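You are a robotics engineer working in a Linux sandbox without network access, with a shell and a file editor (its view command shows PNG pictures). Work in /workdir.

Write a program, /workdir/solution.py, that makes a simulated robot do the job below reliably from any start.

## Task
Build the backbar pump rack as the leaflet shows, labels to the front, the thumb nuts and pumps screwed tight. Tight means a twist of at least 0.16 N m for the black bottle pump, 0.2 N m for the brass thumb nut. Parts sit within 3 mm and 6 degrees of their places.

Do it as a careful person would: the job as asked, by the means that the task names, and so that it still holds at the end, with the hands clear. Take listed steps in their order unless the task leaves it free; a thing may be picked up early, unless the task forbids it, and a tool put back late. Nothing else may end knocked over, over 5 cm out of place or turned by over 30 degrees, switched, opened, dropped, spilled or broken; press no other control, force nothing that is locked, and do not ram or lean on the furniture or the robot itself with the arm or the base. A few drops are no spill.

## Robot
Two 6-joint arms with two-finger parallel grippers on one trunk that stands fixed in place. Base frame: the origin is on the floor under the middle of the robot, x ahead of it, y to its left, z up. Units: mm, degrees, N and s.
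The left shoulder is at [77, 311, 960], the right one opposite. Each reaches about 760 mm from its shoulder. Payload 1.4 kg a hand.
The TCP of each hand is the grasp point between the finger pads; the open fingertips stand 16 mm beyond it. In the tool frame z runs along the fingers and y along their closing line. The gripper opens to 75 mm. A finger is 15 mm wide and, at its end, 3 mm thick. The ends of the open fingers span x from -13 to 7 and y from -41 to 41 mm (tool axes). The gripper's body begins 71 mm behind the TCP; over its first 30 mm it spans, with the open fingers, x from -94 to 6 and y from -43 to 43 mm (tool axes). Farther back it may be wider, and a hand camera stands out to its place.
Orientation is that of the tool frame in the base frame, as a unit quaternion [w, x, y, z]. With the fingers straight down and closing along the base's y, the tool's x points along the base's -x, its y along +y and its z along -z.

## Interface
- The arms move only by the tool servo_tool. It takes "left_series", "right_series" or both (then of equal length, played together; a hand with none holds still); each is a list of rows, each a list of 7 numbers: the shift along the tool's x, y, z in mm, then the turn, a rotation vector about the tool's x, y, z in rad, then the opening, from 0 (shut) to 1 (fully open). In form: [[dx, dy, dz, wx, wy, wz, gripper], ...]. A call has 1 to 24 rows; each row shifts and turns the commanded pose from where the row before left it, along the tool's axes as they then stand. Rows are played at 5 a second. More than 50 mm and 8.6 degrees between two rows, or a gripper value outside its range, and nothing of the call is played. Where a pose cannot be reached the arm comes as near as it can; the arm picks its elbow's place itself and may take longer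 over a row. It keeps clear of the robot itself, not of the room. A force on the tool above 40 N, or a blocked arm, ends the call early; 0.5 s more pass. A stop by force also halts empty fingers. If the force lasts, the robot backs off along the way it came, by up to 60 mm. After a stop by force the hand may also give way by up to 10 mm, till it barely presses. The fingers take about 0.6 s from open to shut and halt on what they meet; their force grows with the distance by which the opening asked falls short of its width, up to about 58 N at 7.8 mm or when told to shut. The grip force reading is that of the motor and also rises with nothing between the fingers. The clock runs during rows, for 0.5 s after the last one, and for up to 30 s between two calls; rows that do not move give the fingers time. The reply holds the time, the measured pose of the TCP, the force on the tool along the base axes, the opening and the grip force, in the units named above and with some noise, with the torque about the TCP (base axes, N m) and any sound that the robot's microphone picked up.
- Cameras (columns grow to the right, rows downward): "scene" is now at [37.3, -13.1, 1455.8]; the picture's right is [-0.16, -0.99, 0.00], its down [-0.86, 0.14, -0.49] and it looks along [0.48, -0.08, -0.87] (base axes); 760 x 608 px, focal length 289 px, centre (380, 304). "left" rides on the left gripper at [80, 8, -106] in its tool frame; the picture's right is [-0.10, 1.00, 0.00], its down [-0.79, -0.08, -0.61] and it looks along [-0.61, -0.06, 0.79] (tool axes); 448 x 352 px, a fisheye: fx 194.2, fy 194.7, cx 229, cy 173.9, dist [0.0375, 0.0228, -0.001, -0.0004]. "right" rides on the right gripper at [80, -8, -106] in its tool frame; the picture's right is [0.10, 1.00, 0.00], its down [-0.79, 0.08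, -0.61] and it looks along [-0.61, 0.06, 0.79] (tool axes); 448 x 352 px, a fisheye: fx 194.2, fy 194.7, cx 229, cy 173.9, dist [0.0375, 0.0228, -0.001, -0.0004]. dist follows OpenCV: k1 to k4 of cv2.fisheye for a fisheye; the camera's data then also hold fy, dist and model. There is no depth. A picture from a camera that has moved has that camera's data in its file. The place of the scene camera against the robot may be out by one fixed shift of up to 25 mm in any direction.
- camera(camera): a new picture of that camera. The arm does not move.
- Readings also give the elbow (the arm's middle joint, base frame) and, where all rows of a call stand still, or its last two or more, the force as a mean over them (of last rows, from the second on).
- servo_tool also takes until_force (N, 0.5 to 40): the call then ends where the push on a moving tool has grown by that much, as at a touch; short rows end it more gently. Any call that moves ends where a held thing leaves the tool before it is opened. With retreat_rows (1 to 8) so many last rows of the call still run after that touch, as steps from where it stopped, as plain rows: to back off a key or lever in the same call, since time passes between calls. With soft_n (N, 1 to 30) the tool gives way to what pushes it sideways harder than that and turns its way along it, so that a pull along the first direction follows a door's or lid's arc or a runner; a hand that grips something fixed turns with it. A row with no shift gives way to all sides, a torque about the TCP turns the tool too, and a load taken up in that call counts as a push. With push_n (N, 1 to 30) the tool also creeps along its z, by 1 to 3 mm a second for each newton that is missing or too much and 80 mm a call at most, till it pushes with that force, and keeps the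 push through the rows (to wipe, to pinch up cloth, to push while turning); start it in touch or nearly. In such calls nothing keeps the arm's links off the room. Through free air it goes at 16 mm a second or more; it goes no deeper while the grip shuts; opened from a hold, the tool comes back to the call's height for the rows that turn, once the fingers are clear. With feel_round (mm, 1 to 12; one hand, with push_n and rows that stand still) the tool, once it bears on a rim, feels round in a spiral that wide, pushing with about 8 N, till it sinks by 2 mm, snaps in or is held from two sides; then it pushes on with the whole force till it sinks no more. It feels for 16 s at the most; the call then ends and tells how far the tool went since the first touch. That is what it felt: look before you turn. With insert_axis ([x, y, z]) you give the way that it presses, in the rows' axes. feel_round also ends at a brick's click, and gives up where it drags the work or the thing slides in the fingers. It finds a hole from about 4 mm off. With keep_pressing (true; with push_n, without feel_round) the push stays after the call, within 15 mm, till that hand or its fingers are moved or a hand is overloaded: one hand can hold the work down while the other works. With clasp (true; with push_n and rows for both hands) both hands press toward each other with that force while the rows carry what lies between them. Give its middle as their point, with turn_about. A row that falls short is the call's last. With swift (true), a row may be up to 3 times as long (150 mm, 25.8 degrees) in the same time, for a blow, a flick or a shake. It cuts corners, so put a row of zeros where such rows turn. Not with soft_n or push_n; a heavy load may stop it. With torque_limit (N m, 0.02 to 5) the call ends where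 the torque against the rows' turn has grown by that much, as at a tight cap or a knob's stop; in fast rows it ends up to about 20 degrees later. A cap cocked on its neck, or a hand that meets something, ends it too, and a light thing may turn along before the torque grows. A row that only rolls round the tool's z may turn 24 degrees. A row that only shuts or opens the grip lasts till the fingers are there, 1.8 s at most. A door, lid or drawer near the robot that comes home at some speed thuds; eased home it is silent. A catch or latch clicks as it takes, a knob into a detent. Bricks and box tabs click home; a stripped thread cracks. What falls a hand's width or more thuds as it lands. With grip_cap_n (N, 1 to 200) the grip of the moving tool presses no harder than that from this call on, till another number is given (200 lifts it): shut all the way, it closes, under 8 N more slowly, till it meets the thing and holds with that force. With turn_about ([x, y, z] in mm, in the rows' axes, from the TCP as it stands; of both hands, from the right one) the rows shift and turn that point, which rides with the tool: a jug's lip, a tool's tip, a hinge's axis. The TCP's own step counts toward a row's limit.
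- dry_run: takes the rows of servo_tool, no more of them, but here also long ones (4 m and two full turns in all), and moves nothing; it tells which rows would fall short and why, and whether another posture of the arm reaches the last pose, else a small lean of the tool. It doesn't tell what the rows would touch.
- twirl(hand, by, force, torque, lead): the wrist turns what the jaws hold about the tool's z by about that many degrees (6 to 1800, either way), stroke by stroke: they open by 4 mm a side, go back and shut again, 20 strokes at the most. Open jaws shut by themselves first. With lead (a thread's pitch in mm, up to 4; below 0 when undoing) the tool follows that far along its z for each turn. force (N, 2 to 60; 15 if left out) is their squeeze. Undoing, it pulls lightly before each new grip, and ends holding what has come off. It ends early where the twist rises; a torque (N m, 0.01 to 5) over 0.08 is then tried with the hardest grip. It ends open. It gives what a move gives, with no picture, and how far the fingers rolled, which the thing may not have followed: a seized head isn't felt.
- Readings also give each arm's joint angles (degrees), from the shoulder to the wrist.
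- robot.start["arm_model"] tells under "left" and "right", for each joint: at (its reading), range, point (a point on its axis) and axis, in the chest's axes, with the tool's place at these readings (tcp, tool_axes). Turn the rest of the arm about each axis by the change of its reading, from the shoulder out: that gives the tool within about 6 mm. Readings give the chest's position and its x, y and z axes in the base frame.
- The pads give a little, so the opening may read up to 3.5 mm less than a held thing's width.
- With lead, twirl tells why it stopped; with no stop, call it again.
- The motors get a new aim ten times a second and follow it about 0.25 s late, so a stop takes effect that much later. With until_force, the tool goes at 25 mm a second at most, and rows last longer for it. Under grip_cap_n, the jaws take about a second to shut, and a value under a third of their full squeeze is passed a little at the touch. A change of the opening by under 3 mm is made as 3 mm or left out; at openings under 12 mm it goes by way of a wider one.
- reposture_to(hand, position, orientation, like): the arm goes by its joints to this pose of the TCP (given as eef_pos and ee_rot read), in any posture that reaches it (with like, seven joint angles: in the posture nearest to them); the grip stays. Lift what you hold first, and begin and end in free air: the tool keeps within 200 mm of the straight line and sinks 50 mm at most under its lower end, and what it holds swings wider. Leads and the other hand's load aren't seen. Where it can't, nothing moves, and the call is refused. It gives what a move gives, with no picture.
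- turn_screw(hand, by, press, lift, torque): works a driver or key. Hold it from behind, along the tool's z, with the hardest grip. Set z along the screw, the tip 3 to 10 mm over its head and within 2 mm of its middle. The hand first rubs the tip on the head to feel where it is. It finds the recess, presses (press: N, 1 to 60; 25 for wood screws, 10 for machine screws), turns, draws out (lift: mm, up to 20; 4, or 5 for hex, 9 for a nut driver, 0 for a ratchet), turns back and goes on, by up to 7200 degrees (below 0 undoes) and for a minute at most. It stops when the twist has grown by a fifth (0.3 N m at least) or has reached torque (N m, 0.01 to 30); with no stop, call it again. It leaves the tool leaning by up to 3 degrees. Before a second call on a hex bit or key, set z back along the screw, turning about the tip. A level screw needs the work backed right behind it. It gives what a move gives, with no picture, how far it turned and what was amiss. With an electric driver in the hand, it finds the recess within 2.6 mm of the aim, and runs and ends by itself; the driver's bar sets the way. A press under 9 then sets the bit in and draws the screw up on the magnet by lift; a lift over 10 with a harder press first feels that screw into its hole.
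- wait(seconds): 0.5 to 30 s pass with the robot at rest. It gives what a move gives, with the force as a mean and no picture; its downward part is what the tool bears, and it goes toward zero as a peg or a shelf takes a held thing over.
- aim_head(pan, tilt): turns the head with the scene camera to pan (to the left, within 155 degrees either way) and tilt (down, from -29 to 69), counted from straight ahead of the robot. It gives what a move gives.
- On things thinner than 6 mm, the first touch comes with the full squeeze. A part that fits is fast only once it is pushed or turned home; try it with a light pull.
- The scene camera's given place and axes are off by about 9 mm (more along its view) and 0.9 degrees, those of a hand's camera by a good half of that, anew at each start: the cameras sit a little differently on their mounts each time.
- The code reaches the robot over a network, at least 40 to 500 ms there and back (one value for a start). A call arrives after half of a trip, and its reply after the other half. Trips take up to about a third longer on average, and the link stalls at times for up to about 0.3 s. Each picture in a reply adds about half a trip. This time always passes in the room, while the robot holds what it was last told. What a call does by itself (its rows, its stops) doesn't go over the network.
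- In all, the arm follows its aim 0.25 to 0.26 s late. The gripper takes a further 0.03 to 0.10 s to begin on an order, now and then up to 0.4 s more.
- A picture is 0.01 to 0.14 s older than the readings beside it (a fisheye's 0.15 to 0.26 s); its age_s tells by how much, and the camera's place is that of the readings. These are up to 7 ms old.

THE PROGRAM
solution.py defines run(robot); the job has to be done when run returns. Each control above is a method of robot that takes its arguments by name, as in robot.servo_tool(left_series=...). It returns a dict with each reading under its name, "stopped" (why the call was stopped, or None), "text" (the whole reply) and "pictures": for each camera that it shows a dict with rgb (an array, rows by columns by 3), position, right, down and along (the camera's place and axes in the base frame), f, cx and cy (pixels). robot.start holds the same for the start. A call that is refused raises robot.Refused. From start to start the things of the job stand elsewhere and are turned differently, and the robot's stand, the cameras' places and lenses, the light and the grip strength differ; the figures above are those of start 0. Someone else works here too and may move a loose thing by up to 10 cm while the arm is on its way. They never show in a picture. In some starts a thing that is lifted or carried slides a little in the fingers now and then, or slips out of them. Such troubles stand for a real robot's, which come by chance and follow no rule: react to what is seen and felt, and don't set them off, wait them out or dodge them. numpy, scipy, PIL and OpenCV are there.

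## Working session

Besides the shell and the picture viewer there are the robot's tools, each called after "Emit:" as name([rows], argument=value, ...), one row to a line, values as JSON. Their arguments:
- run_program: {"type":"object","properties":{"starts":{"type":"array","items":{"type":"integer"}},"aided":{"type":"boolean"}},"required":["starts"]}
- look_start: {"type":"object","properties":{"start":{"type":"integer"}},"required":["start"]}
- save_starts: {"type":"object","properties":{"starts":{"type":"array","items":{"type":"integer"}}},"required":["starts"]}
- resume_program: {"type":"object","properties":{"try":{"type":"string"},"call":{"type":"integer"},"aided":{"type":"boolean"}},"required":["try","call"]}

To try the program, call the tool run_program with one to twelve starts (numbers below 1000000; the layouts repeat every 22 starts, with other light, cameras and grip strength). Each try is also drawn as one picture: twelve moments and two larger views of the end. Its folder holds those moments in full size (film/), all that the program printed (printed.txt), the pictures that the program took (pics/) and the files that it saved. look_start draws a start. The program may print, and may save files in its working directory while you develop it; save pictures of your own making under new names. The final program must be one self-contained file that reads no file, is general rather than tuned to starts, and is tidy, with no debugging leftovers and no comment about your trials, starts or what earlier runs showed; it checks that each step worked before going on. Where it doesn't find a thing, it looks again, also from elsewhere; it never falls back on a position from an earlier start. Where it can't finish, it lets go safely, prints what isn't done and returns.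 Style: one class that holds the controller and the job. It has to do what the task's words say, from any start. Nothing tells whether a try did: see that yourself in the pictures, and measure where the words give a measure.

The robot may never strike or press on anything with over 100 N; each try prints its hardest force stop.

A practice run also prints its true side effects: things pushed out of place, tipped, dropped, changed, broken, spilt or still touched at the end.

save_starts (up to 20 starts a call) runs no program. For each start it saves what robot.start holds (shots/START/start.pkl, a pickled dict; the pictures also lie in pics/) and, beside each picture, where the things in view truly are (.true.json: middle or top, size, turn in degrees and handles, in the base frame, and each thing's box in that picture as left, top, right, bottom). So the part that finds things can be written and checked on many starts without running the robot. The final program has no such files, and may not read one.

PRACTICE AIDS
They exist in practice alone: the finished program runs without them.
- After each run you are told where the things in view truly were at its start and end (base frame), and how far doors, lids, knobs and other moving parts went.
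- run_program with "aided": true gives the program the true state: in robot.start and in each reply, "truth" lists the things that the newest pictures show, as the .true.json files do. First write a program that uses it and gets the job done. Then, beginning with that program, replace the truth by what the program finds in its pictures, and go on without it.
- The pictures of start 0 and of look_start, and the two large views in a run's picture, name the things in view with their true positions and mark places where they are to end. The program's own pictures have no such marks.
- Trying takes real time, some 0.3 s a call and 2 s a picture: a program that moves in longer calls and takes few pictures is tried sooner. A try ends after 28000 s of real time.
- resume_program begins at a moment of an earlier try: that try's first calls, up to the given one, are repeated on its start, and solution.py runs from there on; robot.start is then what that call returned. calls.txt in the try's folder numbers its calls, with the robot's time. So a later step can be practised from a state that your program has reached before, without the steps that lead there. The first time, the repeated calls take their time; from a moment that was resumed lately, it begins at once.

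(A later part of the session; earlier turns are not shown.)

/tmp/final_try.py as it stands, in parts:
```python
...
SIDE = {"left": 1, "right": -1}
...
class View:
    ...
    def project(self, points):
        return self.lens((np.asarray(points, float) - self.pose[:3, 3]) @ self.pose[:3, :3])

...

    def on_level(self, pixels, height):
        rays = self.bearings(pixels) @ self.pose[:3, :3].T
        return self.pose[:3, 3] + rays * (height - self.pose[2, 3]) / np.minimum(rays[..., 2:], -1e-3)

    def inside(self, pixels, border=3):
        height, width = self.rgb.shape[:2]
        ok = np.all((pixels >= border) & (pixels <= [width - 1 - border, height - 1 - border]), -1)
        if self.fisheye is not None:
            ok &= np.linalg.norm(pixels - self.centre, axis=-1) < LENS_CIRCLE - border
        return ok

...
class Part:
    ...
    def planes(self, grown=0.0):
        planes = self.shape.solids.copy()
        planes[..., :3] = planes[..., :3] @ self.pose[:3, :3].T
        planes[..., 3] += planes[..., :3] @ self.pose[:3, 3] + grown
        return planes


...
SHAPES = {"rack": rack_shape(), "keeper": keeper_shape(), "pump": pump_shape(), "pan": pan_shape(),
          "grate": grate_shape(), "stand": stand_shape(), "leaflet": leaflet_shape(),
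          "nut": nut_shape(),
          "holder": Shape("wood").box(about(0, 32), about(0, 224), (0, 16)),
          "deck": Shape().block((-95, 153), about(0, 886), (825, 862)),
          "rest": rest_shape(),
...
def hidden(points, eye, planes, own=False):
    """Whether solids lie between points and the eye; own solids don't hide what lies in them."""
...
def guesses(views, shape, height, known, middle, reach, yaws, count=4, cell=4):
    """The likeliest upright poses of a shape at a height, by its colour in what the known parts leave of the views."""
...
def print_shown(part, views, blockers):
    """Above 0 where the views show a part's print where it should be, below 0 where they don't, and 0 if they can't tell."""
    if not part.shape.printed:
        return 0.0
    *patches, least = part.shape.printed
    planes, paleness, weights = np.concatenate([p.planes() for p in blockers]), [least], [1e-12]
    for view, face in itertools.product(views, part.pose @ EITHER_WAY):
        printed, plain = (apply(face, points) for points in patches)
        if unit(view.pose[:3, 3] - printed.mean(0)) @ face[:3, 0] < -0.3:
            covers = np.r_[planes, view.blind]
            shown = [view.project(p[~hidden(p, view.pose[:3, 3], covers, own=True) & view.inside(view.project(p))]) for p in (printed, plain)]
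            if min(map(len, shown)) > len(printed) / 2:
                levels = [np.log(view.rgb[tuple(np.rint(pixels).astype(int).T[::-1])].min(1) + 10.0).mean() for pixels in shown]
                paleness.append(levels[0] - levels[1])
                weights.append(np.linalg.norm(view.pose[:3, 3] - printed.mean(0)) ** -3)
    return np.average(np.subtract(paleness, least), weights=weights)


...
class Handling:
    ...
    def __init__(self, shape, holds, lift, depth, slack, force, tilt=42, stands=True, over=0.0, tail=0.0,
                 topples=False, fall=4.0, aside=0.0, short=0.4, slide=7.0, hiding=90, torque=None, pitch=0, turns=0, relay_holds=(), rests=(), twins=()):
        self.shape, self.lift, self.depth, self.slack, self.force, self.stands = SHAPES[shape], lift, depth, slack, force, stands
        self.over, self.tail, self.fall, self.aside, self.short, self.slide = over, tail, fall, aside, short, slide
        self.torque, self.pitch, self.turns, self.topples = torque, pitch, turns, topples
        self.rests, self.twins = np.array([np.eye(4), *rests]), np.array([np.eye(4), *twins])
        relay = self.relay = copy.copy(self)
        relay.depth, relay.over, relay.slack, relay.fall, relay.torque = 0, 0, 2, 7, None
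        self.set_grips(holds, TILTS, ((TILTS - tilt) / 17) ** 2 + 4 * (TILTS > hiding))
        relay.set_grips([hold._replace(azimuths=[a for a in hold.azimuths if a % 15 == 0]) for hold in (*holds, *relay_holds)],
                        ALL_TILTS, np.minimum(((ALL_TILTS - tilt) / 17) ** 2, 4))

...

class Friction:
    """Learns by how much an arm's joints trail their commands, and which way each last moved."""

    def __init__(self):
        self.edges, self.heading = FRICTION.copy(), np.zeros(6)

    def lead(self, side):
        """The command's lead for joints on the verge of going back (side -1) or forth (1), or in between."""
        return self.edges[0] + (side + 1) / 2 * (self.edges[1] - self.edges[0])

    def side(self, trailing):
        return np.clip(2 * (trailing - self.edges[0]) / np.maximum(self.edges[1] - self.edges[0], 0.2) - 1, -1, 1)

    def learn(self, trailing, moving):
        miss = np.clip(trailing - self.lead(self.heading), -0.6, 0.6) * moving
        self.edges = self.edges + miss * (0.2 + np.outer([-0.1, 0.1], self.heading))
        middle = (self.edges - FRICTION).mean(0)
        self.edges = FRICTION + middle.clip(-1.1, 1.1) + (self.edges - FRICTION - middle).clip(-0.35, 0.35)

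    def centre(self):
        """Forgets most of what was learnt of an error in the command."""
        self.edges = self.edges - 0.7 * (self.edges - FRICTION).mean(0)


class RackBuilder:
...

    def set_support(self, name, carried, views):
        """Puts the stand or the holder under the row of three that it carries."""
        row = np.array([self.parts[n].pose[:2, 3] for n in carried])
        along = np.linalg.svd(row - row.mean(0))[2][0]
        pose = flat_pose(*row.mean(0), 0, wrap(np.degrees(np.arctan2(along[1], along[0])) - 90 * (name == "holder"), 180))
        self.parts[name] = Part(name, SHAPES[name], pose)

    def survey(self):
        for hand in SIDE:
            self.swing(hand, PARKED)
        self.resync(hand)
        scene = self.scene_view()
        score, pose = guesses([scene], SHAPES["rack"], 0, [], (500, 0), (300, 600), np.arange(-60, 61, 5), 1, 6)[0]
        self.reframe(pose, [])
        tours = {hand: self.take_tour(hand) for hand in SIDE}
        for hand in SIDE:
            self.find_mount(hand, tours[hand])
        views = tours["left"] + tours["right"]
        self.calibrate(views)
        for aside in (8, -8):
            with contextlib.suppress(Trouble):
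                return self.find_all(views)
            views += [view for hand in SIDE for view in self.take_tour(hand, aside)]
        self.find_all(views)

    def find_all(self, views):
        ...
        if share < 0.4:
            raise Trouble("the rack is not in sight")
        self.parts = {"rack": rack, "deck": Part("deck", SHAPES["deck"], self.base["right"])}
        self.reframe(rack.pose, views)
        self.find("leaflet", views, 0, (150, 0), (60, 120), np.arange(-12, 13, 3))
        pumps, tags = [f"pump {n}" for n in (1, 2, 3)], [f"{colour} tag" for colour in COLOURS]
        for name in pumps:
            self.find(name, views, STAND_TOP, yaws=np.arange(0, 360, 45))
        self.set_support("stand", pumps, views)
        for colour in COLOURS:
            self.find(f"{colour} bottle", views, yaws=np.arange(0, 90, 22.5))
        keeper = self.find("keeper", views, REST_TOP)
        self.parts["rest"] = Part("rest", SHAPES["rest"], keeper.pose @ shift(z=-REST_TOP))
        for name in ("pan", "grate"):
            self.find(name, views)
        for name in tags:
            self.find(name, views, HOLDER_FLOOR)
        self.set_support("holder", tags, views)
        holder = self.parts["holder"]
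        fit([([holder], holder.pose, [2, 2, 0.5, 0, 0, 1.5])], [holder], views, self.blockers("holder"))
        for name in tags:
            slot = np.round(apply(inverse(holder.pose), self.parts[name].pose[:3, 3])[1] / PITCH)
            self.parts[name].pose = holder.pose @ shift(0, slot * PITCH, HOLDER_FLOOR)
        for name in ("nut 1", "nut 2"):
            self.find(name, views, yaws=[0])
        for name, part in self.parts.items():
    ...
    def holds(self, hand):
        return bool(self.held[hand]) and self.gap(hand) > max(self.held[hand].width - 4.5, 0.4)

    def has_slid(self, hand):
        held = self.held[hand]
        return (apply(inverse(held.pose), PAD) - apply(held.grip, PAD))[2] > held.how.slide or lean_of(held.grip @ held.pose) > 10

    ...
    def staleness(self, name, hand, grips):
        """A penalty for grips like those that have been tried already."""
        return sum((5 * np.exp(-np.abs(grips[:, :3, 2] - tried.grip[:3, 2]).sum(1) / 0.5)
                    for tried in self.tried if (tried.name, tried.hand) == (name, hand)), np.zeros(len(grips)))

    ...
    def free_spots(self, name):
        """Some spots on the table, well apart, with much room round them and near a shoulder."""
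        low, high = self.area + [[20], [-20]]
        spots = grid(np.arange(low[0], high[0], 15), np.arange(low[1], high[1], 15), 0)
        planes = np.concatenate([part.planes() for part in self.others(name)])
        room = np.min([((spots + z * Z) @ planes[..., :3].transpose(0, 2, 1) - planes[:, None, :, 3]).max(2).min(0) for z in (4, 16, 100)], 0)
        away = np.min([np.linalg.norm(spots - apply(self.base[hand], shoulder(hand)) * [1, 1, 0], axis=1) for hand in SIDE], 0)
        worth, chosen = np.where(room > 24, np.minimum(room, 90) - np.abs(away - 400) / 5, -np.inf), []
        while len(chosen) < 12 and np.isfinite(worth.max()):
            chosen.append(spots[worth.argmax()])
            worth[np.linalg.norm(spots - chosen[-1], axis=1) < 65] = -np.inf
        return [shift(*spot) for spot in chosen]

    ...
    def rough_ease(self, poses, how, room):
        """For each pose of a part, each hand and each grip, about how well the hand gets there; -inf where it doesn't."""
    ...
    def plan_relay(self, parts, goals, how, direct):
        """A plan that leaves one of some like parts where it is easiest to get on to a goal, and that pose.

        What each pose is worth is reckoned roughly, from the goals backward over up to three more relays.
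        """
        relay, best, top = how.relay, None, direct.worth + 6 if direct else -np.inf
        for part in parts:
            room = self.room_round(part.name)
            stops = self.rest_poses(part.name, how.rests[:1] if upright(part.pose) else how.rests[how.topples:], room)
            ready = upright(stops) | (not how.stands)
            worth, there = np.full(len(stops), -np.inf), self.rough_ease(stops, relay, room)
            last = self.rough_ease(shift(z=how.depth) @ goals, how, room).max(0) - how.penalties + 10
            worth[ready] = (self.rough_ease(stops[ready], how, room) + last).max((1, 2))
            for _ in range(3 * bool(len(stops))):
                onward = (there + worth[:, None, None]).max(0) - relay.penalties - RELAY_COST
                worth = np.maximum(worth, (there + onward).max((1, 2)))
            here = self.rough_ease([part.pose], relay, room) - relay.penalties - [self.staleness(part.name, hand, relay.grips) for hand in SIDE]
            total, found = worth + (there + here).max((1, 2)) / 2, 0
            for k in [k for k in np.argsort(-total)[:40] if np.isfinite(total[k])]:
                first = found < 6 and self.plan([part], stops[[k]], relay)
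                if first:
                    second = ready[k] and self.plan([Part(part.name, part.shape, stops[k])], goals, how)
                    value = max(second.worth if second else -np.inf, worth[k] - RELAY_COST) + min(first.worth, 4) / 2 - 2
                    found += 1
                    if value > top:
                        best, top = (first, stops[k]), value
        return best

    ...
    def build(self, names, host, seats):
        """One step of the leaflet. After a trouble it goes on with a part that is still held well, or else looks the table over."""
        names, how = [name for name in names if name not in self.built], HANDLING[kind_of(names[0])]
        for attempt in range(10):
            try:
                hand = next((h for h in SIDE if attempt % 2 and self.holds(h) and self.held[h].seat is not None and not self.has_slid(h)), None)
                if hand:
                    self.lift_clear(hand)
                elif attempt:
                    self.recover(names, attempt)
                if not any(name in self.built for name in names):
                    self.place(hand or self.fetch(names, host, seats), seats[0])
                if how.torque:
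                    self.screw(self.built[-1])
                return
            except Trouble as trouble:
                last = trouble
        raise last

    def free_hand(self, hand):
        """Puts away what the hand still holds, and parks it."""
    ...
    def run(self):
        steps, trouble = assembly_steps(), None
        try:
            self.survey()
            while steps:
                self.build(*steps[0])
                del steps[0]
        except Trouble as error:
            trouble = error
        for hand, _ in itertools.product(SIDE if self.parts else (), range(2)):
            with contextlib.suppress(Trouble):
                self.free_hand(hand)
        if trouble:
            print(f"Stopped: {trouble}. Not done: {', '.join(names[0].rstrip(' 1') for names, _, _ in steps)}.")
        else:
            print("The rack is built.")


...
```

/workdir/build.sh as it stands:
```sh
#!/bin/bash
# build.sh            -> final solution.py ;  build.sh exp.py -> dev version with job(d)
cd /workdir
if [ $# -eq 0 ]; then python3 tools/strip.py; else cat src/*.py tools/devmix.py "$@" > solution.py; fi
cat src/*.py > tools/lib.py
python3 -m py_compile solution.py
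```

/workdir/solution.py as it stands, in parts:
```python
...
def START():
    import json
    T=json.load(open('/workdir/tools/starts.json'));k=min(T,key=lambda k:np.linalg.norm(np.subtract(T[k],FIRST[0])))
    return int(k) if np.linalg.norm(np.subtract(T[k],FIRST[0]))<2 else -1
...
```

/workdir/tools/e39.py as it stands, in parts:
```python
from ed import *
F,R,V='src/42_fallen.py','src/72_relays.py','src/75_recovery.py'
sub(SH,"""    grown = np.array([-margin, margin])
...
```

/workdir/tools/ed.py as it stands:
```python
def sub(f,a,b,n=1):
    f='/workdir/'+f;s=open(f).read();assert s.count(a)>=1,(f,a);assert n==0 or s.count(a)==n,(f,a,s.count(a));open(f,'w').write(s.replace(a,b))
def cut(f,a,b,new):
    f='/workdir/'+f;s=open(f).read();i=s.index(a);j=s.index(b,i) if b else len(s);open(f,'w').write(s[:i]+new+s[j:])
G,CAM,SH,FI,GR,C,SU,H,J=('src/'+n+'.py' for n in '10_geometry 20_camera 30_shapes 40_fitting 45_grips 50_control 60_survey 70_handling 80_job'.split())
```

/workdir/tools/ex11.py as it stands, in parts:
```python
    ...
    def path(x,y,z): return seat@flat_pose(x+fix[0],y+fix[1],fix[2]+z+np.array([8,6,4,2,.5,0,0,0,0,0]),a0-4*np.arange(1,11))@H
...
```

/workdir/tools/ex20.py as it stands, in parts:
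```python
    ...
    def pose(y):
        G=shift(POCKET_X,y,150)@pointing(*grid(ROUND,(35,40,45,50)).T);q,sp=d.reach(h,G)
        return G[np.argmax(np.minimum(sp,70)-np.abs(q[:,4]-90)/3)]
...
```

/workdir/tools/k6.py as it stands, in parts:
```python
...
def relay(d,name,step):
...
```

```bash
cd /workdir; cp src/*.py old/ctx_0800/ 2>/dev/null; sed -n '954p;993p;2103p;2160p;2353p' /tmp/final_try.py; grep -n "on_level" tools/*.py | grep -v "^tools/lib.py" | wc -l; cat > /tmp/e3.py <<'EOF'
import sys; sys.path.insert(0,'/workdir/tools')
from ed import *
cut(CAM,'    def on_level(','    def inside(','')
sub(SU,'def set_support(self, name, carried, views):','def set_support(self, name, carried):')
sub(SU,'self.set_support("stand", pumps, views)','self.set_support("stand", pumps)')
sub(SU,'self.set_support("holder", tags, views)','self.set_support("holder", tags)')
sub(SU,'''        score, pose = guesses([scene], SHAPES["rack"], 0, [], (500, 0), (300, 600), np.arange(-60, 61, 5), 1, 6)[0]''','''        _, pose = guesses([scene], SHAPES["rack"], 0, [], (500, 0), (300, 600), np.arange(-60, 61, 5), 1, 6)[0]''')
sub('src/42_fallen.py','''            shown = [view.project(p[~hidden(p, view.pose[:3, 3], covers, own=True) & view.inside(view.project(p))]) for p in (printed, plain)]''','''            shown = [view.project(p[~hidden(p, view.pose[:3, 3], covers, own=True) & view.inside(view.project(p))])
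                     for p in (printed, plain)]''')
sub(GR,'''                 topples=False, fall=4.0, aside=0.0, short=0.4, slide=7.0, hiding=90, torque=None, pitch=0, turns=0, relay_holds=(), rests=(), twins=()):''','''                 topples=False, fall=4.0, aside=0.0, short=0.4, slide=7.0, hiding=90, torque=None, pitch=0, turns=0,
                 relay_holds=(), rests=(), twins=()):''')
R='src/72_relays.py'
sub(R,'''        room = np.min([((spots + z * Z) @ planes[..., :3].transpose(0, 2, 1) - planes[:, None, :, 3]).max(2).min(0) for z in (4, 16, 100)], 0)''','''        room = np.min([((spots + z * Z) @ planes[..., :3].transpose(0, 2, 1) - planes[:, None, :, 3]).max(2).min(0)
                       for z in (4, 16, 100)], 0)''')
sub(R,'''            here = self.rough_ease([part.pose], relay, room) - relay.penalties - [self.staleness(part.name, hand, relay.grips) for hand in SIDE]''','''            stale = [self.staleness(part.name, hand, relay.grips) for hand in SIDE]
            here = self.rough_ease([part.pose], relay, room) - relay.penalties - stale''')
sub(J,'''                hand = next((h for h in SIDE if attempt % 2 and self.holds(h) and self.held[h].seat is not None and not self.has_slid(h)), None)''','''                ready = (h for h in SIDE if attempt % 2 and self.holds(h) and self.held[h].seat is not None and not self.has_slid(h))
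                hand = next(ready, None)''')
sub(C,'class Friction:','''FAULTS = (Trouble, ValueError, LookupError, cv2.error)  # all but the first come of a fit or a plan with nothing to go on


class Friction:''')
sub(J,'except Trouble as trouble:','except FAULTS as trouble:')
sub(J,'except Trouble as error:','except FAULTS as error:')
sub(J,'''            with contextlib.suppress(Trouble):
                self.free_hand(hand)''','''            with contextlib.suppress(*FAULTS):
                self.free_hand(hand)''')
EOF
python3 /tmp/e3.py; ./build.sh; python3 /tmp/unused.py solution.py; cp solution.py tools/lib.py; cd tools; time (OMP_NUM_THREADS=1 python3 mock.py 0.04 TROUBLE 5 | tail -3 & OMP_NUM_THREADS=1 python3 mock.py 0.04 TROUBLE 18 | tail -3; wait); cd ..; ./build.sh; sed -n '/# -.* the job/,$p' solution.py
```

```text
            shown = [view.project(p[~hidden(p, view.pose[:3, 3], covers, own=True) & view.inside(view.project(p))]) for p in (printed, plain)]
                 topples=False, fall=4.0, aside=0.0, short=0.4, slide=7.0, hiding=90, torque=None, pitch=0, turns=0, relay_holds=(), rests=(), twins=()):
        room = np.min([((spots + z * Z) @ planes[..., :3].transpose(0, 2, 1) - planes[:, None, :, 3]).max(2).min(0) for z in (4, 16, 100)], 0)
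            here = self.rough_ease([part.pose], relay, room) - relay.penalties - [self.staleness(part.name, hand, relay.grips) for hand in SIDE]
                hand = next((h for h in SIDE if attempt % 2 and self.holds(h) and self.held[h].seat is not None and not self.has_slid(h)), None)
2
longest 140 over 140: 0
['View', 'Shape', 'Part', 'Field', 'Handling', 'Trouble', 'Stopped', 'Friction', 'RackBuilder']
built orange tag 1898 883
built green tag 1939 900
The rack is built.
built orange tag 1884 784
built green tag 1920 800
The rack is built.
    # -------------------------------------------------------------- the job

    def fetch(self, names, host, seats):
        """Picks one of some like parts up by a grip that suits a seat, if need be after leaving it elsewhere for a new grip."""
        how, goals = HANDLING[kind_of(names[0])], self.parts[host].pose @ seats
        for relays in range(6):
            parts = [self.parts[name] for name in names if name in self.parts]
            if not parts:
                raise Trouble(f"the {names[0]} is not in sight")
            parts = [part for part in parts if lean_of(part.pose) > 8] or parts
            plan = self.plan([part for part in parts if upright(part.pose) or not how.stands], goals, how)
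            poor = plan is None or plan.worth < (-3 if how.stands else -12) - 3 * relays
            relay = poor and self.plan_relay(parts, goals, how, plan)
            relay = relay or not plan and self.plan_rescue(parts[0])
            if not relay:
                break
            first, spot = relay
            names, fallen = [first.name], not upright(self.parts[first.name].pose)
            self.take(first)
            self.set_down(first.hand, spot)
            if fallen and not self.inspect(first.name, []):
                raise Trouble(f"the {first.name} is not where it was left")
        if relay or plan is None:
            raise Trouble(f"no grip takes the {names[0]} to its place")
        self.take(plan)
        self.held[plan.hand].host, self.held[plan.hand].seat = host, seats[plan.goal]
        return plan.hand

    def place(self, hand, seat):
        """Sets the held part in its place and lets go of it."""
        part = self.held[hand]
        self.put(hand)
        self.release(hand)
        part.seat, part.to_go = seat, max(360 * part.how.turns - FIRST_TWIST, 0)
        self.built.append(part.name)
        self.withdraw(hand)
        if not part.how.torque:
            part.pose = self.place_of(part)
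            if not self.seated(part.name, [self.sight(hand, part.host)]):
                raise Trouble(f"the {part.name} doesn't sit in its place")

    def build(self, names, host, seats):
        """One step of the leaflet. After a trouble it goes on with a part that is still held well, or else looks the table over."""
        names, how = [name for name in names if name not in self.built], HANDLING[kind_of(names[0])]
        for attempt in range(10):
            try:
                ready = (h for h in SIDE if attempt % 2 and self.holds(h) and self.held[h].seat is not None and not self.has_slid(h))
                hand = next(ready, None)
                if hand:
                    self.lift_clear(hand)
                elif attempt:
                    self.recover(names, attempt)
                if not any(name in self.built for name in names):
                    self.place(hand or self.fetch(names, host, seats), seats[0])
                if how.torque:
                    self.screw(self.built[-1])
                return
            except FAULTS as trouble:
                last = trouble
        raise last

    def free_hand(self, hand):
        """Puts away what the hand still holds, and parks it."""
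        held = self.held[hand]
        if self.holds(hand):
            self.lift_clear(hand)
            self.put_away(hand)
        elif np.abs(self.joints(hand) - PARKED).max() > 6:
            if held:
                self.lost[held.name], self.held[hand] = self.carried(hand), None
            if self.opening[hand] == 0:
                self.drive(hand, [self.joints(hand)] * 2, False, openings=[0, min(self.gap(hand) + 14, OPEN)])
            here, behind = clearance(self.riding(hand), self.tool(hand) @ shift(z=np.array([0, -30])), self.obstacles(hand))
            if here < 12 and behind > min(here, 5) - 2:
                with contextlib.suppress(Trouble):
                    self.withdraw(hand)
        self.opening[hand] = self.gap(hand)
        self.park(hand)

    def find_again(self, names, views):
        """Looks for a part that has been moved but still stands; the other parts named have gone with it."""
        part, riders = self.parts[names[0]], [self.parts.pop(name) for name in names[1:]]
        for height, reach in itertools.product((part.pose[2, 3], 0), (140, 260)):
            with contextlib.suppress(Trouble):
                self.find(part.name, views, height, part.pose[:2, 3], (reach, reach), least=0.06)
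                break
        for rider in riders:
            rider.pose, self.parts[rider.name] = self.parts[part.name].pose @ inverse(part.pose) @ rider.pose, rider
        return self.parts[part.name] is not part

    def recover(self, names, attempt):
        """Frees the hands and finds everything anew; the named parts are those of the step that is under way."""
        for hand in SIDE:
            self.free_hand(hand)
        views = [view for hand in SIDE for view in self.take_tour(hand, 8 * (attempt % 3 - 1))]
        if not self.match(self.built, views, (3, 3, 1, 0.1, 0.1, 1), (12, 12, 1, 0.1, 0.1, 5), least=0.45):
            self.find_again(self.built, views)
        self.match(["holder"], views, (2, 2, 0.5, 0, 0, 1.5), (15, 15, 0.5, 0, 0, 8))
        for name in names:
            if name in self.built and not self.parts[name].how.torque and not self.seated(name, views):
                self.built.remove(name)
        for name in [n for n in self.parts if n not in self.built and any(kind in n for kind in HANDLING)]:
            if not (self.match([name], views, (2, 2, 1, 0.2, 0.2, 2)) or not self.lost and self.find_again([name], views)):
                self.lost[name] = self.parts[name].pose
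        if self.wanted in self.parts and self.wanted not in self.built:
            self.lost[self.wanted] = self.parts[self.wanted].pose
        for name in sorted(self.lost, key=lambda name: list(HANDLING).index(kind_of(name))):
            self.search(name, views)

    def run(self):
        steps, trouble = assembly_steps(), None
        try:
            self.survey()
            while steps:
                self.build(*steps[0])
                del steps[0]
        except FAULTS as error:
            trouble = error
        for hand, _ in itertools.product(SIDE if self.parts else (), range(2)):
            with contextlib.suppress(*FAULTS):
                self.free_hand(hand)
        if trouble:
            print(f"Stopped: {trouble}. Not done: {', '.join(names[0].rstrip(' 1') for names, _, _ in steps)}.")
        else:
            print("The rack is built.")


def run(robot):
    RackBuilder(robot).run()
real	1m37.009s
user	2m41.285s
sys	0m3.506s
```

```bash
cd /workdir && ls -la && wc -l solution.py && python3 -c "import ast;ast.parse(open('solution.py').read());print('ok')" && md5sum solution.py && ls runs | tail -20
```

```text
total 196
drwxr-xr-x  11 agent agent   4096 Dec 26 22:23 .
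drwxr-xr-x  22 root  root    4096 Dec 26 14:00 ..
drwxr-xr-x   2 agent agent   4096 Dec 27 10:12 __pycache__
-rwxr-xr-x   1 agent agent    278 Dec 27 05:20 build.sh
-rwxr-xr-x   1 agent agent    106 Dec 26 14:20 mk.sh
drwxr-xr-x   7 agent agent   4096 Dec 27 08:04 old
drwxr-xr-x   2 agent agent   4096 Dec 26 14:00 pics
drwxr-xr-x 169 agent agent   4096 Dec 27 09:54 runs
drwxr-xr-x  26 agent agent   4096 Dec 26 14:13 shots
-rw-r--r--   1 agent agent 135663 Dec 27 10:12 solution.py
drwxr-xr-x   2 agent agent   4096 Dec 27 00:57 src
drwxr-xr-x   3 agent agent   4096 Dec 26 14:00 start0
drwxr-xr-x   2 agent agent   4096 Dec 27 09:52 tools
drwxr-xr-x   2 agent agent   4096 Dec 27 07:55 v
2438 solution.py
ok
e87649b0106b60e5bdc1c2df230f6e9a  solution.py
042_start73
042_start76
042_start77
042_start78
042_start79
042_start81
042_start83
042_start84
042_start85
043_start67
043_start69
043_start73
043_start78
043_start79
043_start83
044_start69
044_start73
044_start78
044_start79
044_start83
```

```bash
cd /workdir && cp solution.py old/final_v1.py
```

```text
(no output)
```

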